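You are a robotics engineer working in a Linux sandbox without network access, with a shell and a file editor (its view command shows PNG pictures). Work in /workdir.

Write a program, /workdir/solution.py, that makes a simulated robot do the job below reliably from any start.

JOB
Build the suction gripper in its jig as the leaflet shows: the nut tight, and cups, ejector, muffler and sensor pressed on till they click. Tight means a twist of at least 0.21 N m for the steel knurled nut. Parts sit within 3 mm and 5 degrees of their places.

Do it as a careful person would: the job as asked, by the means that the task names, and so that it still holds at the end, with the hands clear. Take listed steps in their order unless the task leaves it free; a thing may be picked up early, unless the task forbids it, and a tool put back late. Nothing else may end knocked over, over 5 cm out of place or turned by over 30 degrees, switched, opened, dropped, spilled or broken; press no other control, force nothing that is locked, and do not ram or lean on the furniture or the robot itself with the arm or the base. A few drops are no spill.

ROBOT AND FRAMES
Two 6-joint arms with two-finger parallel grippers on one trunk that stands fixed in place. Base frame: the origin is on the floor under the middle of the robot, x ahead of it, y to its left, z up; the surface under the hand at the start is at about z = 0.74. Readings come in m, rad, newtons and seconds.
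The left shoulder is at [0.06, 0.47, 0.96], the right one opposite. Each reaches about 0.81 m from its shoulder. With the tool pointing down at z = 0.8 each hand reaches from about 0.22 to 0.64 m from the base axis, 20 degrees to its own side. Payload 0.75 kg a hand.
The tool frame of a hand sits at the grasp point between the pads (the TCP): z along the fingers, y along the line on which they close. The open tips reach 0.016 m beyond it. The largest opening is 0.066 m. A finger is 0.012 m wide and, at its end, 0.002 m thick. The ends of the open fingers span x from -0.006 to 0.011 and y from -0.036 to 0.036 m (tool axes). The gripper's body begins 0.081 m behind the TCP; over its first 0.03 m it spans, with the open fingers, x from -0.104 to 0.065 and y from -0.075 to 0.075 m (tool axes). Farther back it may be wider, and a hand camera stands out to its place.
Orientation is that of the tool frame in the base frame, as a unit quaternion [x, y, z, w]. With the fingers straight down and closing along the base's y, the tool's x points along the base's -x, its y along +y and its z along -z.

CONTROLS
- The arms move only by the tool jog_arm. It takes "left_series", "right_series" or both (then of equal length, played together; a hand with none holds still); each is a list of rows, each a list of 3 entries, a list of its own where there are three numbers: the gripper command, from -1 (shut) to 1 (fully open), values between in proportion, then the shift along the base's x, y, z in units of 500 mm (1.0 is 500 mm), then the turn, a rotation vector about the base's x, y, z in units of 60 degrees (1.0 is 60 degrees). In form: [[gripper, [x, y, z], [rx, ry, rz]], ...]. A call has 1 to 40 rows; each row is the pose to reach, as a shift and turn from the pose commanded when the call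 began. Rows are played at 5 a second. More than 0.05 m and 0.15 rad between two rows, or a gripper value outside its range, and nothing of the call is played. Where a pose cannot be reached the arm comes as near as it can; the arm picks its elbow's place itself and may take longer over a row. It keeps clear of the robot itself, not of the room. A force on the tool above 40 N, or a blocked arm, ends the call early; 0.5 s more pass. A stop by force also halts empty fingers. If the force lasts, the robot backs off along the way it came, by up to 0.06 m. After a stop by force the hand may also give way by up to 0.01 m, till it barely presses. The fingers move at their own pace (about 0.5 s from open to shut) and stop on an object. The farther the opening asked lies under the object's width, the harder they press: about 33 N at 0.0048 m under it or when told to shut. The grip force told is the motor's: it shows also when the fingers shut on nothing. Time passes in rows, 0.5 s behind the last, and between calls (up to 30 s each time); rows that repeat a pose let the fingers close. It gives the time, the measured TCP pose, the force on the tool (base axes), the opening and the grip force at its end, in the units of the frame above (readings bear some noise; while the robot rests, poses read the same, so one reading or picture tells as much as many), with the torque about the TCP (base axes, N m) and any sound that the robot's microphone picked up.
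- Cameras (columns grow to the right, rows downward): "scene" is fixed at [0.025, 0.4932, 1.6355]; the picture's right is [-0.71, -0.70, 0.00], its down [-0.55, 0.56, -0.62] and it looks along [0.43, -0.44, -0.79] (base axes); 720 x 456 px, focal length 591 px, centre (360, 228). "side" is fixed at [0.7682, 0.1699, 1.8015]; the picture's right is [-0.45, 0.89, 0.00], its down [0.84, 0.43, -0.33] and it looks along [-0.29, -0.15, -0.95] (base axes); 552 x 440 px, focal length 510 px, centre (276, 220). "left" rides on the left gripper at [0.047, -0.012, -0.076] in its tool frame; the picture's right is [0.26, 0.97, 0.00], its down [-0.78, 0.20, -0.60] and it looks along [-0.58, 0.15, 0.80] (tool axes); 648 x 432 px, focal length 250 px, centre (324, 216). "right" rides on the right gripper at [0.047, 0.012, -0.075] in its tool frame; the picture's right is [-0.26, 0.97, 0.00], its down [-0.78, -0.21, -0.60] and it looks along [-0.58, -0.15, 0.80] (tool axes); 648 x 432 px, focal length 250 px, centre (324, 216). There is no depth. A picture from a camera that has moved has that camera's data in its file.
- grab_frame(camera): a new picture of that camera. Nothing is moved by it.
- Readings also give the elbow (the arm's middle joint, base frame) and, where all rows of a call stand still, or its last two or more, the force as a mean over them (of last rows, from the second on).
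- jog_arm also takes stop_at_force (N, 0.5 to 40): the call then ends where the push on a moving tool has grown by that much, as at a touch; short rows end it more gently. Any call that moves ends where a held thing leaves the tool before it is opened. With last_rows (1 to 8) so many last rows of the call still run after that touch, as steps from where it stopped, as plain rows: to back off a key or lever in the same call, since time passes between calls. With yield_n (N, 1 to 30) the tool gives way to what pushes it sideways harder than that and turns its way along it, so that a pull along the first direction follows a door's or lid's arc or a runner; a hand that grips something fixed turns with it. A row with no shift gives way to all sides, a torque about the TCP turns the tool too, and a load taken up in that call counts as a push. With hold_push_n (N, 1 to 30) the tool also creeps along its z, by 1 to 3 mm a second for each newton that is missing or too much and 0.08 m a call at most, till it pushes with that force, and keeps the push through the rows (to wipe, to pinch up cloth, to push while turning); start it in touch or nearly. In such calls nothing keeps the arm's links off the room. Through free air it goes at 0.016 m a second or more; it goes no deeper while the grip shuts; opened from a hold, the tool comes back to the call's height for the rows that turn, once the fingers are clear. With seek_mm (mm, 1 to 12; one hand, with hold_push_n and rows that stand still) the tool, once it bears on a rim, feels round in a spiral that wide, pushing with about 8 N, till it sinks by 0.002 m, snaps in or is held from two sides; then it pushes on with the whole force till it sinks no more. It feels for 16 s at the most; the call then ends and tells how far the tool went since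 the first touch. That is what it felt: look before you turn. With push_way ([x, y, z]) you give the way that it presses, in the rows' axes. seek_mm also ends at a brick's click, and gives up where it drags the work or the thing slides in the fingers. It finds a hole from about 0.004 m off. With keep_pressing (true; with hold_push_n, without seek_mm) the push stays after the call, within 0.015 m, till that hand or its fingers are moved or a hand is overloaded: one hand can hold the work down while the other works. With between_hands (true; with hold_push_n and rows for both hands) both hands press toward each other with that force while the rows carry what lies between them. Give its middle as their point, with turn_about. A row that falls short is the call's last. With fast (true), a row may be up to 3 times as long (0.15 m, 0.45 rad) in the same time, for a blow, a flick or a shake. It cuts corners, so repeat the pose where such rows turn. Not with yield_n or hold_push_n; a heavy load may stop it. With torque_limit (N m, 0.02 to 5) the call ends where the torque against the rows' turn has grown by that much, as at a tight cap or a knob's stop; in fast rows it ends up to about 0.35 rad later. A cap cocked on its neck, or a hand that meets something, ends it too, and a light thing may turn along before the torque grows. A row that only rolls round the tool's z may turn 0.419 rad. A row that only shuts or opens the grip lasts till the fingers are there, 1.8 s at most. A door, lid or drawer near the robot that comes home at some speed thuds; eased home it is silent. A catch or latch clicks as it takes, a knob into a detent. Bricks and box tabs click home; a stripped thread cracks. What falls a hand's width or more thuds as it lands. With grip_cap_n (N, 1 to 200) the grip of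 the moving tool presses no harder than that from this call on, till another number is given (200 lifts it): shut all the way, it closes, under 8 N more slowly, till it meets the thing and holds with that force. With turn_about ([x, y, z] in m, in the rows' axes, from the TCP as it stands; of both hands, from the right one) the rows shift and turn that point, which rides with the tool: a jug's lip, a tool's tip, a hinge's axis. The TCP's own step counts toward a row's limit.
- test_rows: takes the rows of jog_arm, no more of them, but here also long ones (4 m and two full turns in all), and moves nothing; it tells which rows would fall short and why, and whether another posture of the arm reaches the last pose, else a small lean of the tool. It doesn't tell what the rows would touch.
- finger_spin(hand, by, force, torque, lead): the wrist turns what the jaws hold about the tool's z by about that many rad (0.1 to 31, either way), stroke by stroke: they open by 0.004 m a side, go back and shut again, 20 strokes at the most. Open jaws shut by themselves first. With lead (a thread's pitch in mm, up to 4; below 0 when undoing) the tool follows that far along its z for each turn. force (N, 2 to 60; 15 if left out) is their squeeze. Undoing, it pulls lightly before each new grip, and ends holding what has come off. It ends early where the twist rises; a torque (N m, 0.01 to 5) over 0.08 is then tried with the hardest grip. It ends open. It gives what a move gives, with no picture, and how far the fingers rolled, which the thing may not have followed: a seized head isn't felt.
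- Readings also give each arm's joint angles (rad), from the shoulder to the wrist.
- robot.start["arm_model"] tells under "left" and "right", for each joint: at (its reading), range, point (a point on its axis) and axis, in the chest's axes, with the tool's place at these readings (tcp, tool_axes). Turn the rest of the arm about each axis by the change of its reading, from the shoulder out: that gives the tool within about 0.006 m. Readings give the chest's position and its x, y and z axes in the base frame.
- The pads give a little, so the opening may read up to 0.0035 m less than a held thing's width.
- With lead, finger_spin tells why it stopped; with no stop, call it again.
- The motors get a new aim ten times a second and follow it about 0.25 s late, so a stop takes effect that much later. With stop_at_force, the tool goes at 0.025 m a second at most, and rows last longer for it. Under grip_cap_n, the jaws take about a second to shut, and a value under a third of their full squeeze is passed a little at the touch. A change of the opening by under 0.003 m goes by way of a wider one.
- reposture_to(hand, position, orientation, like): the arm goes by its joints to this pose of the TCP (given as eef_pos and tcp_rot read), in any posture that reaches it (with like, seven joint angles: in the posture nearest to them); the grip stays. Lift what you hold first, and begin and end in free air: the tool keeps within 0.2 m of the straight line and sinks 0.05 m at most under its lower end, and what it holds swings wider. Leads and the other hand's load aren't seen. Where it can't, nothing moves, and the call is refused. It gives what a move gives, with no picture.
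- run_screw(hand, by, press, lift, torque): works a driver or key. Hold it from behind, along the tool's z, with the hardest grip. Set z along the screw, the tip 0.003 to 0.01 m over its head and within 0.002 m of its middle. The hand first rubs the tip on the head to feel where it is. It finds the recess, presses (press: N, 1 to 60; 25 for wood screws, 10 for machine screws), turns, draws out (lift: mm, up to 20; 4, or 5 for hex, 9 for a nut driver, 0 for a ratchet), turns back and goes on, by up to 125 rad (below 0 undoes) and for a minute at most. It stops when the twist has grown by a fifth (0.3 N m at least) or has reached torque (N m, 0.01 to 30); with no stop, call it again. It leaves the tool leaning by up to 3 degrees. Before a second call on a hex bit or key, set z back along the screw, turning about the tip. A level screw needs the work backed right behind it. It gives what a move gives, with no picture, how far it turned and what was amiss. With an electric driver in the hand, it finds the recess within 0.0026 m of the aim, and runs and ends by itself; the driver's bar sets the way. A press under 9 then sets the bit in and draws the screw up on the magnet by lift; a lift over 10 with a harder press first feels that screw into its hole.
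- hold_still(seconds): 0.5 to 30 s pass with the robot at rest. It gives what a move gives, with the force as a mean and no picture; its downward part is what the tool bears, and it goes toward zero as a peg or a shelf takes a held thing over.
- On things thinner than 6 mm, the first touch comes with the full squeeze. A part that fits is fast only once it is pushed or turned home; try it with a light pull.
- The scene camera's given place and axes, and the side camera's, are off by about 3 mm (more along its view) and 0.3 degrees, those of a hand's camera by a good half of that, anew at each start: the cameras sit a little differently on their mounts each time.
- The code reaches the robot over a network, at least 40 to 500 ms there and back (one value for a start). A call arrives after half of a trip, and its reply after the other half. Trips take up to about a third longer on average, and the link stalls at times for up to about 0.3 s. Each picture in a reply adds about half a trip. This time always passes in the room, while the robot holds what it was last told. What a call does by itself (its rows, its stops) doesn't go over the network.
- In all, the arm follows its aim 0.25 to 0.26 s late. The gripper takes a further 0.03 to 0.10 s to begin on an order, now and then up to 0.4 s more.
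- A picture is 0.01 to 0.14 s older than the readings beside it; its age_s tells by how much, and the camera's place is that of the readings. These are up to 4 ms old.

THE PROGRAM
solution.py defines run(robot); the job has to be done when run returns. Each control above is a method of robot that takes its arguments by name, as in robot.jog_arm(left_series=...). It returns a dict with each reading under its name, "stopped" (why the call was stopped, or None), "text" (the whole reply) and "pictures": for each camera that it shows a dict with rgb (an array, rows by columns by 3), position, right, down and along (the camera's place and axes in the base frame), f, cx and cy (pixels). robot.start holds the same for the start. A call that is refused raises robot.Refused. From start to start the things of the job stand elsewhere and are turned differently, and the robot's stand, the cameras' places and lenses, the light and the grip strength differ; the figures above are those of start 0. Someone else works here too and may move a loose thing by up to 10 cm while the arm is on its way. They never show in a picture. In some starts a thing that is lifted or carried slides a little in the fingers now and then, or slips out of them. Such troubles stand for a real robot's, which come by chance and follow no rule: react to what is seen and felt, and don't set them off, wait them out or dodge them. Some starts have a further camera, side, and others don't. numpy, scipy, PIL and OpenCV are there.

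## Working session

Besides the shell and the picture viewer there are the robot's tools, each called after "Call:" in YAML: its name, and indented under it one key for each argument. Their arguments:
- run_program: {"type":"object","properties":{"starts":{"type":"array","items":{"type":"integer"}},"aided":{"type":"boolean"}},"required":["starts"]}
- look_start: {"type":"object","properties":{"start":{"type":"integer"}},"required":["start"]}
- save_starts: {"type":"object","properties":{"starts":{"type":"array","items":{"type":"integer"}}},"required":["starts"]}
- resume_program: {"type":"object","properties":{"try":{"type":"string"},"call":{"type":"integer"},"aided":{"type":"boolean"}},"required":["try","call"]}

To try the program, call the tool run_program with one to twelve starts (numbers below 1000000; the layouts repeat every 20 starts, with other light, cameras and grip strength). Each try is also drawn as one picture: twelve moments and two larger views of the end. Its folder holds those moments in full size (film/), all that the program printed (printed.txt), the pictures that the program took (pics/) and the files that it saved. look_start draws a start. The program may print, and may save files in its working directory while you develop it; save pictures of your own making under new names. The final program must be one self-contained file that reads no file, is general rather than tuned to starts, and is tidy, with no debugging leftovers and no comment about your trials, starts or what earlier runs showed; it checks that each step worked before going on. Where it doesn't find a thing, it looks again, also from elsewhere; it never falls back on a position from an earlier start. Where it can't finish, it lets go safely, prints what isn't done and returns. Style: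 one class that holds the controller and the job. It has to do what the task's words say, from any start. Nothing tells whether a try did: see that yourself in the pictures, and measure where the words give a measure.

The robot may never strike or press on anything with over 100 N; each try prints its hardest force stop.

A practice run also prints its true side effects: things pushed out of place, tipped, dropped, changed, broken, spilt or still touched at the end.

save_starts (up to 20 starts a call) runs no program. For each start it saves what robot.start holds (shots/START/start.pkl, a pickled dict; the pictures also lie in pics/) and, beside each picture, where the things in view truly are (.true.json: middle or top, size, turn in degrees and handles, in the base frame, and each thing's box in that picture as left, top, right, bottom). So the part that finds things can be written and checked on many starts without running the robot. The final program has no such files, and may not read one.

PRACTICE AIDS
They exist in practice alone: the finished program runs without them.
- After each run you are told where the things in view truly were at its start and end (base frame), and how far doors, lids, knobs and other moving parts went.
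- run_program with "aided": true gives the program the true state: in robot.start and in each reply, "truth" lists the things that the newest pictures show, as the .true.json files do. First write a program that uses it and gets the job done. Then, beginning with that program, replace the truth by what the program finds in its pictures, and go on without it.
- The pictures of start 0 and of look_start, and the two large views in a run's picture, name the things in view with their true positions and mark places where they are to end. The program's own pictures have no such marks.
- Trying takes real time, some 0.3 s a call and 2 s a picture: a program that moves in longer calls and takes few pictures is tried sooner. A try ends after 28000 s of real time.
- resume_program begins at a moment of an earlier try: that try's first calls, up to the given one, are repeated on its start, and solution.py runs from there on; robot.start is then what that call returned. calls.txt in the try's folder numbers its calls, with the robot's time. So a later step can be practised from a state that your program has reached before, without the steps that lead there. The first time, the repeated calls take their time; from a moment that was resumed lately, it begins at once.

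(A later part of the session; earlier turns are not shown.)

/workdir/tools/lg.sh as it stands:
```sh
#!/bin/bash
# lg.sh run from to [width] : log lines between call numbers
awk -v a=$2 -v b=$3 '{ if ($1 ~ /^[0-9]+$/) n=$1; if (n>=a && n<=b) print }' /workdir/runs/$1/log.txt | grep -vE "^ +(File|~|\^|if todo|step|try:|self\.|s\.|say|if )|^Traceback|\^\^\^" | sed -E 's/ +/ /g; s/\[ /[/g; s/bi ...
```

Call:
run_program:
  starts: [2,4,6,8,9,10,11,13]
  aided: true

```text
start 2: the program ran to its end; ended at 1595 s after 672 calls; force stops 40, the hardest at 40 N; side effects: none; picture: runs/029_start2/film.png
truly, at the start (base frame, m): round tool flange middle [0.398, -0.037, 0.767], turned -101.0 degrees; orange gripper frame middle [0.606, -0.246, 0.761], turned -89.0 degrees; steel cup stem middle [0.631, 0.381, 0.779], turned -119.0 degrees; red spring sleeve middle [0.579, 0.41, 0.758], turned -119.0 degrees; steel cup stem middle [0.604, 0.333, 0.779], turned -119.0 degrees; red spring sleeve middle [0.552, 0.362, 0.758], turned -119.0 degrees; steel cup stem middle [0.577, 0.285, 0.779], turned -119.0 degrees; red spring sleeve middle [0.525, 0.315, 0.758], turned -119.0 degrees; steel cup stem middle [0.55, 0.237, 0.779], turned -119.0 degrees; red spring sleeve middle [0.498, 0.267, 0.758], turned -119.0 degrees; blue suction cup middle [0.527, 0.44, 0.764], turned -119.0 degrees; blue suction cup middle [0.5, 0.392, 0.764], turned -119.0 degrees; blue suction cup middle [0.472, 0.344, 0.764], turned -119.0 degrees; blue suction cup middle [0.445, 0.296, 0.764], turned -119.0 degrees; steel knurled nut middle [0.423, -0.158, 0.747], turned -109.0 degrees; black vacuum ejector middle [0.438, -0.271, 0.752], turned -61.0 degrees
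truly, at the end (base frame, m): round tool flange middle [0.379, 0.003, 0.767], turned -77.0 degrees; orange gripper frame middle [0.606, -0.246, 0.761], turned -89.0 degrees; steel cup stem middle [0.631, 0.381, 0.779], turned -119.0 degrees; red spring sleeve middle [0.579, 0.41, 0.758], turned -119.0 degrees; steel cup stem middle [0.604, 0.333, 0.779], turned -119.0 degrees; red spring sleeve middle [0.552, 0.362, 0.758], turned -119.0 degrees; steel cup stem middle [0.577, 0.285, 0.779], turned -119.0 degrees; red spring sleeve middle [0.525, 0.315, 0.758], turned -119.0 degrees; steel cup stem middle [0.55, 0.237, 0.779], turned -119.0 degrees; red spring sleeve middle [0.498, 0.267, 0.758], turned -119.0 degrees; blue suction cup middle [0.527, 0.44, 0.764], turned -119.0 degrees; blue suction cup middle [0.5, 0.392, 0.764], turned -119.0 degrees; blue suction cup middle [0.472, 0.344, 0.764], turned -119.0 degrees; blue suction cup middle [0.445, 0.296, 0.764], turned -119.0 degrees; steel knurled nut middle [0.423, -0.158, 0.747], turned -109.0 degrees; black vacuum ejector middle [0.438, -0.271, 0.752], turned -61.0 degrees
d(base)[0], at)
    ~~~~~~~~^^^^^^^^^^^^^^^^^^^^^^^^^^^^^^^
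  File "solution.py", line 1601, in fit
    raise RuntimeError(f"the {part.name} would not go on")
RuntimeError: the flange would not go on

calls 672

start 4: the program ran to its end; ended at 2095 s after 906 calls; force stops 0; side effects: none; picture: runs/029_start4/film.png
truly, at the start (base frame, m): round tool flange middle [0.451, -0.141, 0.767], turned -114.0 degrees; orange gripper frame middle [0.604, -0.194, 0.761], turned -94.0 degrees; steel cup stem middle [0.582, 0.397, 0.779], turned -117.0 degrees; red spring sleeve middle [0.528, 0.424, 0.758], turned -117.0 degrees; steel cup stem middle [0.557, 0.348, 0.779], turned -117.0 degrees; red spring sleeve middle [0.504, 0.375, 0.758], turned -117.0 degrees; steel cup stem middle [0.533, 0.299, 0.779], turned -117.0 degrees; red spring sleeve middle [0.479, 0.326, 0.758], turned -117.0 degrees; steel cup stem middle [0.508, 0.25, 0.779], turned -117.0 degrees; red spring sleeve middle [0.455, 0.276, 0.758], turned -117.0 degrees; blue suction cup middle [0.475, 0.451, 0.764], turned -117.0 degrees; blue suction cup middle [0.45, 0.402, 0.764], turned -117.0 degrees; blue suction cup middle [0.426, 0.352, 0.764], turned -117.0 degrees; blue suction cup middle [0.401, 0.303, 0.764], turned -117.0 degrees; steel knurled nut middle [0.388, -0.227, 0.747], turned -96.0 degrees; black vacuum ejector middle [0.483, -0.212, 0.752], turned -103.0 degrees
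truly, at the end (base frame, m): round tool flange middle [0.535, 0.03, 0.777], turned -90.0 degrees; orange gripper frame middle [0.535, 0.03, 0.791], turned -90.0 degrees; steel cup stem middle [0.487, 0.121, 0.793], turned -147.0 degrees; red spring sleeve middle [0.487, 0.121, 0.802], turned -152.0 degrees; steel cup stem middle [0.583, 0.121, 0.793], turned -128.0 degrees; red spring sleeve middle [0.583, 0.121, 0.802], turned -136.0 degrees; steel cup stem middle [0.504, -0.06, 0.793], turned -169.0 degrees; red spring sleeve middle [0.504, -0.06, 0.802], turned -164.0 degrees; steel cup stem middle [0.566, -0.06, 0.793], turned -164.0 degrees; red spring sleeve middle [0.566, -0.06, 0.802], turned -166.0 degrees; blue suction cup middle [0.487, 0.121, 0.828], turned -166.0 degrees; blue suction cup middle [0.583, 0.121, 0.828], turned -121.0 degrees; blue suction cup middle [0.504, -0.06, 0.828], turned -179.0 degrees; blue suction cup middle [0.566, -0.06, 0.828], turned -164.0 degrees; steel knurled nut middle [0.535, 0.03, 0.799], turned -118.0 degrees; black vacuum ejector middle [0.529, 0.082, 0.805], turned -90.0 degrees
done
calls 906

start 6: the program ran to its end; ended at 1834 s after 885 calls; force stops 0; side effects: none; picture: runs/029_start6/film.png
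truly, at the start (base frame, m): round tool flange middle [0.38, -0.101, 0.767], turned -61.0 degrees; orange gripper frame middle [0.615, -0.211, 0.761], turned -100.0 degrees; steel cup stem middle [0.592, 0.43, 0.779], turned -80.0 degrees; red spring sleeve middle [0.533, 0.42, 0.758], turned -80.0 degrees; steel cup stem middle [0.601, 0.376, 0.779], turned -80.0 degrees; red spring sleeve middle [0.542, 0.366, 0.758], turned -80.0 degrees; steel cup stem middle [0.611, 0.322, 0.779], turned -80.0 degrees; red spring sleeve middle [0.552, 0.312, 0.758], turned -80.0 degrees; steel cup stem middle [0.62, 0.268, 0.779], turned -80.0 degrees; red spring sleeve middle [0.561, 0.258, 0.758], turned -80.0 degrees; blue suction cup middle [0.474, 0.41, 0.764], turned -80.0 degrees; blue suction cup middle [0.483, 0.356, 0.764], turned -80.0 degrees; blue suction cup middle [0.492, 0.302, 0.764], turned -80.0 degrees; blue suction cup middle [0.502, 0.248, 0.764], turned -80.0 degrees; steel knurled nut middle [0.478, -0.178, 0.747], turned -104.0 degrees; black vacuum ejector middle [0.473, -0.259, 0.752], turned -104.0 degrees
truly, at the end (base frame, m): round tool flange middle [0.535, 0.03, 0.777], turned -90.0 degrees; orange gripper frame middle [0.535, 0.03, 0.791], turned -90.0 degrees; steel cup stem middle [0.487, 0.12, 0.793], turned -124.0 degrees; red spring sleeve middle [0.487, 0.12, 0.802], turned -120.0 degrees; steel cup stem middle [0.583, 0.12, 0.793], turned -100.0 degrees; red spring sleeve middle [0.583, 0.12, 0.802], turned -105.0 degrees; steel cup stem middle [0.504, -0.06, 0.793], turned -136.0 degrees; red spring sleeve middle [0.505, -0.06, 0.802], turned -134.0 degrees; steel cup stem middle [0.566, -0.06, 0.793], turned -136.0 degrees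; red spring sleeve middle [0.566, -0.06, 0.802], turned -131.0 degrees; blue suction cup middle [0.487, 0.12, 0.828], turned -121.0 degrees; blue suction cup middle [0.583, 0.12, 0.828], turned -89.0 degrees; blue suction cup middle [0.504, -0.06, 0.828], turned -134.0 degrees; blue suction cup middle [0.566, -0.06, 0.828], turned -132.0 degrees; steel knurled nut middle [0.535, 0.03, 0.799], turned 165.0 degrees; black vacuum ejector middle [0.529, 0.082, 0.805], turned -90.0 degrees
done
calls 885

start 8: the program ran to its end; ended at 2106 s after 896 calls; force stops 0; side effects: none; picture: runs/029_start8/film.png
truly, at the start (base frame, m): round tool flange middle [0.465, -0.146, 0.767], turned -97.0 degrees; orange gripper frame middle [0.631, -0.243, 0.761], turned -97.0 degrees; steel cup stem middle [0.469, 0.423, 0.779], turned -63.0 degrees; red spring sleeve middle [0.415, 0.395, 0.758], turned -63.0 degrees; steel cup stem middle [0.494, 0.374, 0.779], turned -63.0 degrees; red spring sleeve middle [0.441, 0.346, 0.758], turned -63.0 degrees; steel cup stem middle [0.519, 0.325, 0.779], turned -63.0 degrees; red spring sleeve middle [0.466, 0.298, 0.758], turned -63.0 degrees; steel cup stem middle [0.545, 0.276, 0.779], turned -63.0 degrees; red spring sleeve middle [0.491, 0.249, 0.758], turned -63.0 degrees; blue suction cup middle [0.362, 0.368, 0.764], turned -63.0 degrees; blue suction cup middle [0.387, 0.319, 0.764], turned -63.0 degrees; blue suction cup middle [0.413, 0.27, 0.764], turned -63.0 degrees; blue suction cup middle [0.438, 0.221, 0.764], turned -63.0 degrees; steel knurled nut middle [0.366, -0.171, 0.747], turned -57.0 degrees; black vacuum ejector middle [0.426, -0.275, 0.752], turned -76.0 degrees
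truly, at the end (base frame, m): round tool flange middle [0.535, 0.03, 0.777], turned -91.0 degrees; orange gripper frame middle [0.534, 0.03, 0.791], turned -90.0 degrees; steel cup stem middle [0.487, 0.12, 0.793], turned -103.0 degrees; red spring sleeve middle [0.487, 0.12, 0.802], turned -90.0 degrees; steel cup stem middle [0.583, 0.12, 0.793], turned -90.0 degrees; red spring sleeve middle [0.583, 0.12, 0.802], turned -70.0 degrees; steel cup stem middle [0.504, -0.06, 0.793], turned -101.0 degrees; red spring sleeve middle [0.504, -0.06, 0.802], turned -119.0 degrees; steel cup stem middle [0.566, -0.06, 0.793], turned -125.0 degrees; red spring sleeve middle [0.566, -0.06, 0.802], turned -103.0 degrees; blue suction cup middle [0.487, 0.12, 0.828], turned -91.0 degrees; blue suction cup middle [0.583, 0.12, 0.828], turned -82.0 degrees; blue suction cup middle [0.504, -0.06, 0.828], turned -105.0 degrees; blue suction cup middle [0.566, -0.06, 0.828], turned -106.0 degrees; steel knurled nut middle [0.535, 0.03, 0.799], turned -53.0 degrees; black vacuum ejector middle [0.528, 0.082, 0.805], turned -90.0 degrees
done
calls 896

start 9: the program ran to its end; ended at 3061 s after 1321 calls; force stops 0; side effects: none; picture: runs/029_start9/film.png
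truly, at the start (base frame, m): round tool flange middle [0.401, -0.111, 0.767], turned -86.0 degrees; orange gripper frame middle [0.645, -0.187, 0.761], turned -84.0 degrees; steel cup stem middle [0.623, 0.379, 0.779], turned -120.0 degrees; red spring sleeve middle [0.571, 0.409, 0.758], turned -120.0 degrees; steel cup stem middle [0.595, 0.331, 0.779], turned -120.0 degrees; red spring sleeve middle [0.543, 0.361, 0.758], turned -120.0 degrees; steel cup stem middle [0.568, 0.284, 0.779], turned -120.0 degrees; red spring sleeve middle [0.516, 0.313, 0.758], turned -120.0 degrees; steel cup stem middle [0.54, 0.236, 0.779], turned -120.0 degrees; red spring sleeve middle [0.488, 0.266, 0.758], turned -120.0 degrees; blue suction cup middle [0.519, 0.439, 0.764], turned -120.0 degrees; blue suction cup middle [0.491, 0.391, 0.764], turned -120.0 degrees; blue suction cup middle [0.464, 0.343, 0.764], turned -120.0 degrees; blue suction cup middle [0.436, 0.296, 0.764], turned -120.0 degrees; steel knurled nut middle [0.47, -0.142, 0.747], turned -95.0 degrees; black vacuum ejector middle [0.491, -0.294, 0.752], turned -89.0 degrees
truly, at the end (base frame, m): round tool flange middle [0.535, 0.03, 0.777], turned -90.0 degrees; orange gripper frame middle [0.535, 0.031, 0.791], turned -90.0 degrees; steel cup stem middle [0.487, 0.12, 0.793], turned -148.0 degrees; red spring sleeve middle [0.57, 0.409, 0.758], turned -120.0 degrees; steel cup stem middle [0.583, 0.12, 0.793], turned -137.0 degrees; red spring sleeve middle [0.542, 0.362, 0.758], turned -120.0 degrees; steel cup stem middle [0.487, -0.098, 0.754], turned -175.0 degrees; red spring sleeve middle [0.499, -0.067, 0.802], turned -176.0 degrees; steel cup stem middle [0.566, -0.06, 0.793], turned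 -169.0 degrees; red spring sleeve middle [0.566, -0.06, 0.802], turned -165.0 degrees; blue suction cup middle [0.517, 0.439, 0.764], turned -120.0 degrees; blue suction cup middle [0.49, 0.392, 0.764], turned -120.0 degrees; blue suction cup middle [0.463, 0.344, 0.764], turned -120.0 degrees; blue suction cup middle [0.435, 0.296, 0.764], turned -120.0 degrees; steel knurled nut middle [0.535, 0.03, 0.799], turned 173.0 degrees; black vacuum ejector middle [0.529, 0.083, 0.805], turned -91.0 degrees
d(base)[0], at)
    ~~~~~~~~^^^^^^^^^^^^^^^^^^^^^^^^^^^^^^^
  File "solution.py", line 1601, in fit
    raise RuntimeError(f"the {part.name} would not go on")
RuntimeError: the sleeve would not go on

calls 1321

start 10: the program ran to its end; ended at 1804 s after 824 calls; force stops 0; side effects: none; picture: runs/029_start10/film.png
truly, at the start (base frame, m): round tool flange middle [0.381, -0.128, 0.767], turned -94.0 degrees; orange gripper frame middle [0.618, -0.174, 0.761], turned -81.0 degrees; steel cup stem middle [0.681, 0.43, 0.779], turned -89.0 degrees; red spring sleeve middle [0.621, 0.429, 0.758], turned -89.0 degrees; steel cup stem middle [0.682, 0.375, 0.779], turned -89.0 degrees; red spring sleeve middle [0.622, 0.374, 0.758], turned -89.0 degrees; steel cup stem middle [0.682, 0.32, 0.779], turned -89.0 degrees; red spring sleeve middle [0.622, 0.319, 0.758], turned -89.0 degrees; steel cup stem middle [0.683, 0.265, 0.779], turned -89.0 degrees; red spring sleeve middle [0.623, 0.264, 0.758], turned -89.0 degrees; blue suction cup middle [0.561, 0.428, 0.764], turned -89.0 degrees; blue suction cup middle [0.562, 0.373, 0.764], turned -89.0 degrees; blue suction cup middle [0.562, 0.318, 0.764], turned -89.0 degrees; blue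 suction cup middle [0.563, 0.263, 0.764], turned -89.0 degrees; steel knurled nut middle [0.389, -0.241, 0.747], turned -106.0 degrees; black vacuum ejector middle [0.475, -0.218, 0.752], turned -124.0 degrees
truly, at the end (base frame, m): round tool flange middle [0.535, 0.03, 0.777], turned -90.0 degrees; orange gripper frame middle [0.534, 0.03, 0.791], turned -90.0 degrees; steel cup stem middle [0.487, 0.12, 0.793], turned -134.0 degrees; red spring sleeve middle [0.486, 0.12, 0.802], turned -121.0 degrees; steel cup stem middle [0.583, 0.12, 0.793], turned -103.0 degrees; red spring sleeve middle [0.582, 0.12, 0.802], turned -104.0 degrees; steel cup stem middle [0.504, -0.06, 0.793], turned -125.0 degrees; red spring sleeve middle [0.504, -0.06, 0.802], turned -149.0 degrees; steel cup stem middle [0.566, -0.06, 0.793], turned -148.0 degrees; red spring sleeve middle [0.566, -0.06, 0.802], turned -135.0 degrees; blue suction cup middle [0.486, 0.12, 0.828], turned -119.0 degrees; blue suction cup middle [0.583, 0.12, 0.828], turned -106.0 degrees; blue suction cup middle [0.504, -0.06, 0.828], turned -135.0 degrees; blue suction cup middle [0.566, -0.06, 0.828], turned -134.0 degrees; steel knurled nut middle [0.535, 0.03, 0.799], turned -23.0 degrees; black vacuum ejector middle [0.528, 0.082, 0.805], turned -91.0 degrees
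done
calls 824

start 11: the program ran to its end; ended at 1795 s after 856 calls; force stops 0; side effects: none; picture: runs/029_start11/film.png
truly, at the start (base frame, m): round tool flange middle [0.363, -0.063, 0.767], turned -119.0 degrees; orange gripper frame middle [0.634, -0.198, 0.761], turned -87.0 degrees; steel cup stem middle [0.656, 0.424, 0.779], turned -82.0 degrees; red spring sleeve middle [0.597, 0.415, 0.758], turned -82.0 degrees; steel cup stem middle [0.664, 0.369, 0.779], turned -82.0 degrees; red spring sleeve middle [0.605, 0.361, 0.758], turned -82.0 degrees; steel cup stem middle [0.672, 0.315, 0.779], turned -82.0 degrees; red spring sleeve middle [0.613, 0.306, 0.758], turned -82.0 degrees; steel cup stem middle [0.68, 0.26, 0.779], turned -82.0 degrees; red spring sleeve middle [0.621, 0.252, 0.758], turned -82.0 degrees; blue suction cup middle [0.538, 0.406, 0.764], turned -82.0 degrees; blue suction cup middle [0.546, 0.352, 0.764], turned -82.0 degrees; blue suction cup middle [0.553, 0.298, 0.764], turned -82.0 degrees; blue suction cup middle [0.561, 0.243, 0.764], turned -82.0 degrees; steel knurled nut middle [0.456, -0.154, 0.747], turned -105.0 degrees; black vacuum ejector middle [0.474, -0.252, 0.752], turned -132.0 degrees
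truly, at the end (base frame, m): round tool flange middle [0.535, 0.03, 0.777], turned -91.0 degrees; orange gripper frame middle [0.534, 0.03, 0.791], turned -90.0 degrees; red spring sleeve middle [0.487, 0.12, 0.802], turned -120.0 degrees; steel cup stem middle [0.583, 0.12, 0.793], turned -106.0 degrees; red spring sleeve middle [0.583, 0.12, 0.802], turned -104.0 degrees; steel cup stem middle [0.504, -0.06, 0.793], turned -102.0 degrees; red spring sleeve middle [0.504, -0.06, 0.802], turned -134.0 degrees; steel cup stem middle [0.566, -0.06, 0.793], turned -128.0 degrees; red spring sleeve middle [0.566, -0.06, 0.802], turned -134.0 degrees; blue suction cup middle [0.487, 0.12, 0.828], turned -121.0 degrees; blue suction cup middle [0.583, 0.12, 0.828], turned -89.0 degrees; blue suction cup middle [0.504, -0.06, 0.828], turned -135.0 degrees; blue suction cup middle [0.566, -0.06, 0.828], turned -134.0 degrees; steel knurled nut middle [0.535, 0.03, 0.799], turned 138.0 degrees; black vacuum ejector middle [0.528, 0.082, 0.805], turned -91.0 degrees; yellow vacuum sensor middle [0.534, -0.022, 0.805], turned -90.0 degrees
done
calls 856

start 13: the program ran to its end; ended at 857 s after 354 calls; force stops 0; side effects: none; picture: runs/029_start13/film.png
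truly, at the start (base frame, m): round tool flange middle [0.352, -0.017, 0.767], turned -84.0 degrees; orange gripper frame middle [0.633, -0.178, 0.761], turned -77.0 degrees; steel cup stem middle [0.572, 0.434, 0.779], turned -60.0 degrees; red spring sleeve middle [0.52, 0.404, 0.758], turned -60.0 degrees; steel cup stem middle [0.599, 0.386, 0.779], turned -60.0 degrees; red spring sleeve middle [0.547, 0.356, 0.758], turned -60.0 degrees; steel cup stem middle [0.627, 0.339, 0.779], turned -60.0 degrees; red spring sleeve middle [0.575, 0.309, 0.758], turned -60.0 degrees; steel cup stem middle [0.654, 0.291, 0.779], turned -60.0 degrees; red spring sleeve middle [0.602, 0.261, 0.758], turned -60.0 degrees; blue suction cup middle [0.468, 0.374, 0.764], turned -60.0 degrees; blue suction cup middle [0.495, 0.326, 0.764], turned -60.0 degrees; blue suction cup middle [0.523, 0.279, 0.764], turned -60.0 degrees; blue suction cup middle [0.55, 0.231, 0.764], turned -60.0 degrees; steel knurled nut middle [0.51, -0.206, 0.747], turned -92.0 degrees; black vacuum ejector middle [0.36, -0.192, 0.752], turned -99.0 degrees
truly, at the end (base frame, m): round tool flange middle [0.535, 0.03, 0.777], turned -90.0 degrees; orange gripper frame middle [0.535, 0.03, 0.791], turned -90.0 degrees; steel cup stem middle [0.487, 0.12, 0.793], turned -105.0 degrees; red spring sleeve middle [0.518, 0.404, 0.758], turned -60.0 degrees; steel cup stem middle [0.583, 0.12, 0.793], turned -87.0 degrees; red spring sleeve middle [0.545, 0.356, 0.758], turned -60.0 degrees; steel cup stem middle [0.504, -0.06, 0.793], turned -123.0 degrees; red spring sleeve middle [0.573, 0.309, 0.758], turned -60.0 degrees; steel cup stem middle [0.566, -0.06, 0.793], turned -135.0 degrees;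 red spring sleeve middle [0.601, 0.262, 0.758], turned -60.0 degrees; blue suction cup middle [0.466, 0.374, 0.764], turned -60.0 degrees; blue suction cup middle [0.493, 0.326, 0.764], turned -60.0 degrees; blue suction cup middle [0.521, 0.279, 0.764], turned -60.0 degrees; blue suction cup middle [0.549, 0.231, 0.764], turned -60.0 degrees; steel knurled nut middle [0.47, -0.225, 0.756], turned -69.0 degrees; black vacuum ejector middle [0.36, -0.192, 0.752], turned -99.0 degrees
amed(base)[0], at)
    ~~~~~~~~^^^^^^^^^^^^^^^^^^^^^^^^^^^^^^^
  File "solution.py", line 1601, in fit
    raise RuntimeError(f"the {part.name} would not go on")
RuntimeError: the nut would not go on

calls 354
```

```bash
cd /workdir
for r in 2 9 13; do echo "--- $r"; grep -E "^note|#|Error" runs/029_start$r/log.txt | grep -v "heard: snap" | sed -E 's/ +/ /g; s/\[ /[/g; s/ ?\]/]/g' | cut -c1-175 | awk '!(/force/ && c++>2)' | head -n 62; done
```

```text
--- 2
 # 112 jog_arm stopped in row 6 (left hand): the force on the tool passed its limit at 40 N (the readings are from after the stop); the commanded pose is now the measured one 
 # 118 jog_arm stopped in row 5 (left hand): the force on the tool passed its limit at 40 N (the readings are from after the stop); the commanded pose is now the measured one 
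 # 175 jog_arm stopped in row 9 (left hand): the force on the tool passed its limit at 40 N (the readings are from after the stop); the commanded pose is now the measured one 
note insert flange left False tries 12 end [-9.2 -0.9 16.6] lean 0.7 call 200
note insert flange left False tries 12 end [-5.7 0.4 13.6] lean 5.7 call 312
note insert flange left False tries 12 end [-8. 0.6 10.4] lean 1.5 call 417
note insert flange left False tries 12 end [-1.8 2.7 16.] lean 0.7 call 522
note insert flange left False tries 12 end [-1.9 2.4 14.6] lean 0.9 call 661
 raise RuntimeError(f"the {part.name} would not go on")
RuntimeError: the flange would not go on
--- 9
note insert flange left True tries 1 end [0.3 0. 1.] lean 2.8 call 69
note release flange True ('seen', 0.85, array([0.2, -0.1, 0.1, -0.1, -0.3, -0.]))
note insert stem right True tries 1 end [-0.6 0. 0.1] lean 0.3 call 120
note release stem True ('seen', 0.66, array([-0.2, 0.4, -1.3, 0.4, 2. , 0.]))
note insert stem right True tries 1 end [0.5 0.4 2.9] lean 16.0 call 172
note release stem False ('seen', 0.47, array([0.2, 0.5, 1.1, 4.9, -7.1, 0.]))
note insert stem right True tries 1 end [-0.6 -0. 1.2] lean 1.1 call 203
note release stem True ('seen', 0.5, array([-0.1, 0.3, 0.7, -3.9, -2.2, -0.]))
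note insert stem left True tries 1 end [0.5 0.2 0.4] lean 0.3 call 232
note release stem True ('seen', 0.73, array([-0.1, 0.2, -0.7, -0. , 0.9, -0.]))
note insert stem left True tries 1 end [-0.7 0. 1.3] lean 0.2 call 261
note release stem True ('seen', 0.62, array([0.1, 0.6, -1.9, -0. , 1.7, -0.]))
note insert frame right True tries 1 end [0.8 -0.2 -0.5] lean 0.4 call 292
note release frame True ('seen', 0.72, array([-0.4, -0.2, -0.6, 0.1, 0.3, -0.1]))
note insert nut right True tries 1 end [0.3 0.4 0.4] lean 0.8 call 319
note release nut True ('seen', 0.8, array([-0. , 0.3, 0.7, -0. , -0.3, -0.]))
note twist 0.68 height -0.0 call 477
note insert ejector left True tries 1 end [0.1 0.4 -0.] lean 0.7 call 521
note release ejector True ('seen', 0.88, array([0. , 0.3, -0. , -0.1, -0.1, -0.8]))
note insert sensor right True tries 2 end [0.3 -0.6 -0.2] lean 0.6 call 579
note release sensor True ('seen', 0.79, array([0.2, -0.3, -0.1, -0.6, 0.1, -0.1]))
note insert muffler left True tries 1 end [-0.2 0. 0.2] lean 0.4 call 623
note release muffler True ('seen', 0.86, array([0. , 0. , 0.7, 0.5, -0.7, -0.]))
note insert sleeve right True tries 1 end [-1.6 0.3 -0.] lean 0.5 call 668
note release sleeve True ('seen', 0.74, array([-0.1, -0.2, 0.5, -0.3, -1.3, -0.]))
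note insert sleeve right True tries 1 end [-9.8 0. -2.8] lean 2.3 call 713
note release sleeve False ('NOT SEEN', 0.17, array([0., 0., 0., 0., 0., 0.]))
note find_again sleeve call 725 NoneType: None true [499. -67. 802.] yaw -86.0 tilt 0 d [-5.6 -11.32 0.]
note found [544.76 -106.21 747.99] lean 0 true [566. -60. 802.] yaw -75.0 tilt 0 d [21.24 46.21 44.01]
note find_again sleeve call 737 NoneType: None true [566. -60. 802.] yaw -75.0 tilt 0 d [21.24 46.21 44.01]
note found [542.48 -105.07 748.] lean 0 true [566. -60. 802.] yaw -75.0 tilt 0 d [23.52 45.07 44.]
note find_again sleeve call 754 NoneType: None true [566. -60. 802.] yaw -75.0 tilt 0 d [23.52 45.07 44.]
note found [551.86 -113.7 740.] lean 0 true [566. -60. 802.] yaw -75.0 tilt 0 d [14.14 53.7 52.]
note find_again sleeve call 771 NoneType: None true [566. -60. 802.] yaw -75.0 tilt 0 d [14.14 53.7 52.]
note found [544.84 -106.71 747.99] lean 0 true [566. -60. 802.] yaw -75.0 tilt 0 d [21.16 46.71 44.01]
note find_again sleeve call 788 NoneType: None true [566. -60. 802.] yaw -75.0 tilt 0 d [21.16 46.71 44.01]
note found [550.49 -112.13 740.] lean 0 true [566. -60. 802.] yaw -75.0 tilt 0 d [15.51 52.13 52.]
note find_again sleeve call 805 NoneType: None true [566. -60. 802.] yaw -75.0 tilt 0 d [15.51 52.13 52.]
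note found [552.62 -113.27 740.] lean 0 true [566. -60. 802.] yaw -75.0 tilt 0 d [13.38 53.27 52.]
note find_again sleeve call 822 NoneType: None true [566. -60. 802.] yaw -75.0 tilt 0 d [13.38 53.27 52.]
note found [543.47 -105.49 748.] lean 0 true [566. -60. 802.] yaw -75.0 tilt 0 d [22.53 45.49 44.]
note find_again sleeve call 839 NoneType: None true [566. -60. 802.] yaw -75.0 tilt 0 d [22.53 45.49 44.]
note found [548.81 -111.88 740.] lean 0 true [566. -60. 802.] yaw -75.0 tilt 0 d [17.19 51.88 52.]
note find_again sleeve call 853 RuntimeError: the sleeve could not be taken up true [566. -60. 802.] yaw -75.0 tilt 0 d [17.19 51.88 52.]
note found [551.74 -114.05 740.] lean 0 true [566. -60. 802.] yaw -75.0 tilt 0 d [14.26 54.05 52.]
note find_again sleeve call 871 NoneType: None true [566. -60. 802.] yaw -75.0 tilt 0 d [14.26 54.05 52.]
note found [543.4 -104.99 748.] lean 0 true [566. -60. 802.] yaw -75.0 tilt 0 d [22.6 44.99 44.]
note find_again sleeve call 888 NoneType: None true [566. -60. 802.] yaw -75.0 tilt 0 d [22.6 44.99 44.]
note found [551.24 -112.7 739.99] lean 0 true [566. -60. 802.] yaw -75.0 tilt 0 d [14.76 52.7 52.01]
note find_again sleeve call 905 NoneType: None true [566. -60. 802.] yaw -75.0 tilt 0 d [14.76 52.7 52.01]
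note found [550.09 -112.56 740.] lean 0 true [566. -60. 802.] yaw -75.0 tilt 0 d [15.91 52.56 52.]
note find_again sleeve call 922 NoneType: None true [566. -60. 802.] yaw -75.0 tilt 0 d [15.91 52.56 52.]
note found [550.33 -111.39 740.] lean 0 true [566. -60. 802.] yaw -75.0 tilt 0 d [15.67 51.39 52.]
note find_again sleeve call 939 NoneType: None true [566. -60. 802.] yaw -75.0 tilt 0 d [15.67 51.39 52.]
note found [542.78 -104.12 748.] lean 0 true [566. -60. 802.] yaw -75.0 tilt 0 d [23.22 44.12 44.]
note find_again sleeve call 956 NoneType: None true [566. -60. 802.] yaw -75.0 tilt 0 d [23.22 44.12 44.]
note found [549.89 -112.45 740.] lean 0 true [566. -60. 802.] yaw -75.0 tilt 0 d [16.11 52.45 52.]
note find_again sleeve call 973 NoneType: None true [566. -60. 802.] yaw -75.0 tilt 0 d [16.11 52.45 52.]
note found [543.49 -104.75 748.] lean 0 true [566. -60. 802.] yaw -75.0 tilt 0 d [22.51 44.75 44.]
note find_again sleeve call 990 NoneType: None true [566. -60. 802.] yaw -75.0 tilt 0 d [22.51 44.75 44.]
note found [550.98 -112.4 740.] lean 0 true [566. -60. 802.] yaw -75.0 tilt 0 d [15.02 52.4 52.]
note find_again sleeve call 1004 RuntimeError: the sleeve could not be taken up true [566. -60. 802.] yaw -75.0 tilt 0 d [15.02 52.4 52.]
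--- 13
note insert flange left True tries 1 end [0.5 0.4 0.1] lean 0.6 call 66
note release flange True ('seen', 0.75, array([0.1, -0.3, -0.6, -0.1, 0.3, -0.]))
note insert stem right True tries 1 end [0. -0. 0.6] lean 0.8 call 113
note release stem True ('seen', 0.62, array([1. , -0. , -1.4, -0. , -0.2, 0.]))
note insert stem left True tries 1 end [-0.4 -0.1 0.3] lean 0.5 call 141
note release stem True ('seen', 0.65, array([-0.4, -0.2, -0.5, -0.1, 1.5, 0.]))
note insert stem left True tries 1 end [-0.2 0. -0.4] lean 0.4 call 166
note release stem True ('seen', 0.71, array([0.3, -0. , -0.7, 0.1, 1.4, -0.]))
note insert stem left True tries 1 end [-0.9 0.2 -0.8] lean 0.2 call 193
note release stem True ('seen', 0.63, array([-0. , 0.5, -1.5, 0.1, 0.3, 0.]))
note insert frame right True tries 1 end [-0.4 -1.6 0.6] lean 0.8 call 221
note release frame True ('seen', 0.63, array([-0.1, -0.4, 0.1, 0.2, 0.4, 0.2]))
 # 240 jog_arm stopped in row 10 (right hand): the held thing left the tool; the commanded pose is now the measured one ['stopped in row 10 (right hand): the held thing left t
note find_again nut call 240 RuntimeError: the nut slipped out of the fingers true [470. -225. 756.] yaw 21.0 tilt 90 d [-41.13 -6.16 -120.43]
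note found [766.23 140.91 748.01] lean 0 true [470. -225. 756.] yaw 21.0 tilt 90 d [-296.23 -365.91 0.49]
note find_again nut call 272 RuntimeError: no hand can bring the nut to its place true [470. -225. 756.] yaw 21.0 tilt 90 d [-296.23 -365.91 0.49]
note found [759.98 -134.16 748.] lean 0 true [470. -225. 756.] yaw 21.0 tilt 90 d [-289.98 -90.84 0.5]
note find_again nut call 302 RuntimeError: no hand can bring the nut to its place true [470. -225. 756.] yaw 21.0 tilt 90 d [-289.98 -90.84 0.5]
note found [604.7 -96.14 739.98] lean 0 true [470. -225. 756.] yaw 21.0 tilt 90 d [-134.7 -128.86 8.52]
note find_again nut call 320 RuntimeError: no hand can bring the nut to its place true [470. -225. 756.] yaw 21.0 tilt 90 d [-134.7 -128.86 8.52]
note found [755.95 131.94 748.] lean 0 true [470. -225. 756.] yaw 21.0 tilt 90 d [-285.95 -356.94 0.5]
note find_again nut call 341 RuntimeError: no hand can bring the nut to its place true [470. -225. 756.] yaw 21.0 tilt 90 d [-285.95 -356.94 0.5]
note found [664.87 -243.35 740.] lean 0 true [470. -225. 756.] yaw 21.0 tilt 90 d [-194.87 18.35 8.5]
 raise RuntimeError(f"the {part.name} would not go on")
RuntimeError: the nut would not go on
```

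```bash
cd /workdir && for r in 2 4 6 8 9 10 11 13; do grep checkpoint runs/029_start$r/log.txt | tail -1; ls -l --time-style=+%H:%M runs/029_start$r/log.txt | awk '{print $6}'; done; tools/lg.sh 029_start2 40 135 190 | grep -vE "glide|jaws|nudge" | head -90
```

```text
    if todo<=k<STOP and k not in SKIP: f(); b.todo=k+1; b.checkpoint(f'{k}')
20:37
=== checkpoint 18 905 clock 2090.3 cpu 185 wall 2633
20:46
=== checkpoint 18 884 clock 1830.3 cpu 219 wall 2425
20:42
=== checkpoint 18 895 clock 2101.5 cpu 190 wall 2669
20:46
    if todo<=k<STOP and k not in SKIP: f(); b.todo=k+1; b.checkpoint(f'{k}')
21:02
=== checkpoint 18 823 clock 1799.5 cpu 160 wall 2406
20:42
=== checkpoint 18 855 clock 1790.4 cpu 173 wall 2363
20:41
    if todo<=k<STOP and k not in SKIP: f(); b.todo=k+1; b.checkpoint(f'{k}')
20:17
40 travel left tcp [466.65 366.11 946.19] q [-0.23 0.06 1.9 -0.02 0.95 0.06] miss [-0.57 0.38 -0.74] t 92.8
41 look left anch hand [-3.38 -0.08 -0.53 0.13 -0.18 -0.13] sup 0.94
41 match tray 0.74 [555. 324.92 739.84] -32
=== checkpoint 0 42 clock 98.7 cpu 20 wall 146
route left flange 2.0 final tilt [30. 30.] heading [-60. -47.42] to [538.94 17.23 750.] cpu 0.4
43 travel left tcp [390.73 -26.29 853.47] q [-0.98 0.61 1.46 -0.04 0.51 0.1] miss [1.3 -0.52 2.5] t 103.8
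44 look left anch hand [1.06 0.74 0.41 -0.23 0.03 0.13] sup 0.86
 flange ok [0.67] v1.0 moved [-0.36 -0.18 0.03 0.01 -0.03 -0.] at [399.82 -44.13 740.03] true [398. -37. 767.] yaw -11.0 tilt 0 d [-1.81 7.12 -0.03]
46 look left anch hand [0.04 0.22 0.19 -0.03 0.04 -0.01] sup 0.81
 flange ok [0.69] v1.0 moved [0.08 -0.04 0.04 -0.04 -0.04 0.] at [399.83 -44.22 740.07] true [398. -37. 767.] yaw -11.0 tilt 0 d [-1.82 7.18 -0.07]
48 look left anch hand [0.12 -0.05 -0.11 -0.02 0.04 -0.01] sup 0.74
 flange ok [0.61] v1.0 moved [0.04 -0.14 0.01 -0.02 -0.03 -0.] at [399.72 -44.32 740.08] true [398. -37. 767.] yaw -11.0 tilt 0 d [-1.72 7.27 -0.08]
50 look left anch hand [0.03 0.01 0.05 -0.01 0.02 -0.01] sup 0.77
 flange ok [0.66] v1.0 moved [-0.03 -0.23 0.03 -0.01 -0.02 0.] at [399.51 -44.41 740.1] true [398. -37. 767.] yaw -11.0 tilt 0 d [-1.51 7.35 -0.1]
52 travel left tcp [468.04 38.53 937.14] q [-0.81 0.48 1.38 0. 0.73 0.01] miss [-0.43 -0.48 -2.32] t 117.3
53 travel right tcp [406.99 -62.01 842.82] q [0.87 0.48 1.78 0.13 0.26 -0.24] miss [0.9 -1.32 2.74] t 121.9
55 travel left tcp [469.73 39.84 942.32] q [-0.74 0.5 1.34 -0.27 0.8 0.57] miss [0.68 0.39 2.85] t 125.2
57 travel left tcp [469.34 40.88 940.41] q [-0.68 0.57 1.23 -0.45 0.98 1.02] miss [-0.4 1.21 0.95] t 128.4
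59 travel right tcp [364.76 -431.46 950.09] q [0.14 -0.07 2.03 0. 1.15 0.03] miss [0.76 0.94 -0.91] t 133.7
boss yaw in jig 51.7535472163412 true [464. 48. 929.] yaw -38.0 tilt 0 d [-5.92 9.43 0.37]
60 travel left tcp [530.05 25.09 837.83] q [-0.74 0.79 1.18 -0.08 0.62 0.17] miss [-0.54 -1.35 1.73] t 137.1
61 look left anch hand [-0.55 -0.34 -0.53 0.04 -0.07 0.04] sup 0.79
 flange ok [0.67] v1.0 moved [-0.16 -0.05 0.01 -0.28 0.18 0.] at [531.37 22.93 799.16] true [527. 36. 826.] yaw 1.0 tilt 0 d [-4.39 12.81 -0.16]
63 look left anch hand [-0.04 -0.1 -0.23 -0.03 -0.1 -0.05] sup 0.79
 flange ok [0.68] v1.0 moved [0.12 0.1 -0.91 0.37 -0.34 0.] at [537.37 17.55 762.81] true [533. 30. 790.] yaw 6.0 tilt 1 d [-4.23 12.58 0.19]
64 bear flange 2.4 [-1.6 0.3 12.8] -> [0.1 -0.6 7.8 -0. -0.6 0.1] F [-7.7, 6.1, 7.9] 
65 bear flange 5.0 sway [0.1 -0.6 7.8] -> [0.7 -0.1 7.1 -0. -0.6 0.1] F [-2.8, 4.2, 7.7] 
66 bear flange 6.0 sway [0.7 -0.1 7.1] -> [-1.2 1.7 5.1 0.1 0. 0.5] F [-4.3, 4.9, 10.7] 
67 bear flange 4.0 [-1.2 1.7 5.1] -> [-0. -1.1 5.8 -0.7 -0.2 0.7] F [-5.0, 6.3, 8.4] 
68 bear flange 5.0 sway [-0. -1.1 5.8] -> [-1. -0.4 5.3 -0.5 0.1 1.] F [-0.8, 1.1, 12.5] 
69 bear flange 6.0 sway [-1. -0.4 5.3] -> [-3.1 1.1 4.1 -0.2 0.7 1.4] F [-4.9, 5.5, 11.6] 
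70 look left anch hand [0.14 0.36 -0.19 -0.02 -0.05 0.03] sup 0.79
 flange ok [0.67] v1.0 moved [5.27 -6.25 3.36 -12.8 -10.5 0.02] at [541.35 12.65 757.62] true [533. 31. 783.] yaw 9.0 tilt 16 d [-3.88 12.22 -0.53]
72 look left anch hand [0.82 -0.16 0.36 0.09 0.11 -0.03] sup 0.75
 flange ok [0.75] v1.0 moved [0. -0.04 -0.08 0.13 -0.03 -0.] at [538.42 17.9 767.99] true [534. 31. 795.] yaw 8.0 tilt 0 d [-4.35 13.07 0.01]
75 bear flange 2.4 [-1.2 1.8 13.4] -> [-0. 0.4 7.4 -0.2 -0.5 -0.3] F [13.8, -13.8, 11.3] 
76 bear flange 5.0 sway [-0. 0.4 7.4] -> [-1.8 1. 7.4 -0.1 -0. -0.2] F [-4.1, 4.0, 11.1] 
77 bear flange 6.0 sway [-1.8 1. 7.4] -> [-4.1 2.6 7.1 0.1 0.6 -0.2] F [-0.1, 0.9, 17.3] 
78 look left anch hand [0.53 -0.01 -0.34 0.01 -0.04 0.01] sup 0.77
 flange ok [0.76] v1.0 moved [0.24 0.12 0.38 0.17 -0.56 -0.] at [535.15 20.09 758.04] true [531. 33. 785.] yaw 9.0 tilt 0 d [-4.12 12.96 -0.04]
80 look left anch hand [-0.13 0.02 0.08 0.01 -0. 0.03] sup 0.77
 flange ok [0.76] v1.0 moved [-0.05 0.06 0.01 0.13 0.07 0.] at [537.6 18.7 759.4] true [534. 31. 786.] yaw 9.0 tilt 1 d [-3.7 12.47 -0.4]
84 bear flange 2.4 [-1.4 -0.2 14.1] -> [-1.4 0.2 7.7 -0.2 -0. -0.3] F [12.3, -11.3, 12.2] 
85 bear flange 1.2 [-1.4 0.2 7.7] -> [-0.3 0.1 7.7 -0.4 -0.5 -0.5] F [13.6, -11.9, 14.9] 
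86 bear flange 5.0 sway [-0.3 0.1 7.7] -> [-2.7 1.1 7.7 -0.3 -0.1 -0.5] F [-0.6, 0.2, 12.9] 
87 bear flange 6.0 sway [-2.7 1.1 7.7] -> [-5.1 2.8 7.6 -0.2 0.3 -0.5] F [13.6, -13.5, 16.3] 
88 look left anch hand [-0.31 0.15 -0.28 -0.01 -0.05 -0.01] sup 0.76
 flange ok [0.73] v1.0 moved [0.11 0.02 0.11 0. -0.27 -0.] at [534.29 20.12 758.09] true [530. 33. 785.] yaw 9.0 tilt 0 d [-4.28 12.79 -0.09]
90 look left anch hand [0.38 -0.19 0.38 -0.01 0.03 -0.01] sup 0.75
 flange ok [0.74] v1.0 moved [-0.02 0.02 0.04 0.03 -0.03 -0.] at [540.56 17.4 769.83] true [536. 30. 797.] yaw 10.0 tilt 0 d [-4.44 12.36 0.17]
94 bear flange 2.4 [0.1 1.3 12.8] -> [2. -0.9 8. -0.6 -0.3 0.1] F [-17.7, 15.7, 5.3] 
95 bear flange 5.0 sway [2. -0.9 8.] -> [0.6 0. 7.3 -0.3 0.2 -0.1] F [-16.6, 16.0, 11.1] 
96 bear flange 6.0 sway [0.6 0. 7.3] -> [-2. 2.7 5. 0.1 0.9 -0.2] F [12.9, -10.0, 16.5] 
97 bear flange 4.0 [-2. 2.7 5.] -> [-1.7 2.4 5.1 -0.2 0.9 -0.] F [14.0, -11.7, 15.3] 
98 bear flange 5.0 sway [-1.7 2.4 5.1] -> [-2.9 3.4 4.9 -0. 1.1 -0.1] F [15.1, -12.6, 15.0] 
99 bear flange 6.0 sway [-2.9 3.4 4.9] -> [-3.6 4.1 5.1 0.2 1.2 -0.3] F [3.5, -2.2, 12.7] 
100 look left anch hand [-0.12 -0.02 -0.23 0.02 -0.03 0.01] sup 0.74
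 flange ok [0.66] v0.9 moved [5.53 -5.62 2.26 -12.1 -11.76 -0.07] at [541. 15.49 757.44] true [532. 34. 783.] yaw 8.0 tilt 16 d [-4.32 12.72 -0.4]
102 look left anch hand [2.42 -0.21 0.21 -0.01 0.18 -0.06] sup 0.77
 flange ok [0.64] v0.9 moved [0.05 -0.04 -0.14 0.05 -0.01 -0.] at [506.11 50.74 808.02] true [499. 63. 834.] yaw 9.0 tilt 4 d [-5.76 10.88 -0.95]
107 bear flange 2.4 [-29.6 28.1 9.1] -> [-26.5 24.8 7.5 -5. -5.5 0.] F [-12.8, 12.4, 6.7] 
108 bear flange 1.2 [-26.5 24.8 7.5] -> [-24.6 23.4 7.7 -5.3 -5.9 0.] F [16.8, -14.9, 13.7] 
109 bear flange 5.0 sway [-24.6 23.4 7.7] -> [-26.1 24.7 7.4 -4.8 -5.5 0.2] F [12.2, -12.0, 16.3] 
110 bear flange 6.0 sway [-26.1 24.7 7.4] -> [-28.6 27. 7. -4.1 -5.1 0.3] F [0.5, -0.1, 16.1] 
111 look left anch hand [-1.93 0.02 -0.33 -0.09 -0.02 0.01] sup 0.80
 flange ok [0.71] v0.9 moved [-0.53 0.43 0.4 1.38 1.85 0.01] at [512.22 44.18 757.88] true [506. 57. 784.] yaw 10.0 tilt 4 d [-4.71 11.5 -0.81]
 # 112 jog_arm stopped in row 6 (left hand): the force on the tool passed its limit at 40 N (the readings are from after the stop); the commanded pose is now the measured one ['stopped in ro
113 look left anch hand [0.18 -0.07 -0.29 0.01 -0.05 0.04] sup 0.77
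 flange ok [0.67] v0.9 moved [-0.12 0. -0.08 0.08 0.28 -0.] at [515.68 40.3 772.1] true [509. 54. 797.] yaw 10.0 tilt 4 d [-5.23 12.28 -2.02]
 # 118 jog_arm stopped in row 5 (left hand): the force on the tool passed its limit at 40 N (the readings are from after the stop); the commanded pose is now the measured one ['stopped in ro
118 bear flange 2.4 [-19.3 17.9 11.7] -> [-10.6 10. 36.3 -5.9 -6.6 -0.2] F [-3.2, 2.6, 0.4] 
119 bear flange 1.2 [-10.6 10. 36.3] -> [-15.4 14.1 18.9 -5.4 -5.8 -0.2] F [6.2, -6.4, -6.8] 
120 bear flange 5.0 sway [-15.4 14.1 18.9] -> [-21.3 19.3 9. -4.6 -4.8 -0.2] F [-16.9, 15.7, 10.2] 
121 bear flange 4.0 [-21.3 19.3 9.] -> [-20.7 18.9 8.7 -5.1 -5.3 -0.2] F [6.4, -6.2, 21.6] 
122 bear flange 5.0 sway [-20.7 18.9 8.7] -> [-23.1 20.4 8.6 -5. -5.2 -0.1] F [-12.2, 11.0, 15.7] 
123 bear flange 6.0 sway [-23.1 20.4 8.6] -> [-26. 22.6 8. -4.7 -5.1 -0.3] F [9.3, -9.1, 20.7] 
124 look left anch hand [-0.1 0.16 0.24 -0.03 0.06 -0.04] sup 0.80
 flange ok [0.69] v0.9 moved [0.07 0.06 0.08 0.61 0.23 0.] at [514.41 40.97 757.97] true [507. 54. 784.] yaw 9.0 tilt 6 d [-5.23 11. -0.81]
126 look left anch hand [0.17 -0.18 0.52 -0.02 -0.01 -0.03] sup 0.80
 flange ok [0.72] v0.9 moved [-0.01 0.02 -0.03 0.05 0.07 0.] at [507.42 50.16 765.17] true [502. 62. 792.] yaw 9.0 tilt 0 d [-5.24 11.63 -0.17]
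131 bear flange 2.4 [-18.6 19. 8.4] -> [-15.9 16.1 8.8 -4.8 -5. -0.1] F [-15.8, 14.0, 10.6] 
132 bear flange 1.2 [-15.9 16.1 8.8] -> [-15.6 15.9 8.7 -5.3 -5.7 -0.1] F [14.6, -12.7, 16.8] 
133 bear flange 5.0 sway [-15.6 15.9 8.7] -> [-17.8 18.1 8.4 -5.2 -5.5 0.] F [2.4, -3.0, 18.9] 
134 bear flange 6.0 sway [-17.8 18.1 8.4] -> [-21. 20.4 7.9 -4.9 -5.3 0.] F [8.0, -8.9, 20.4] 
135 look left anch hand [-0.16 0.29 -0.58 -0. -0.01 0.02] sup 0.78
 flange ok [0.71] v0.9 moved [-0.1 0.08 0.09 0.23 0.2 -0.] at [519.09 38.49 758.57] true [512. 52. 785.] yaw 10.0 tilt 7 d [-4.78 11.21 -0.37]
```

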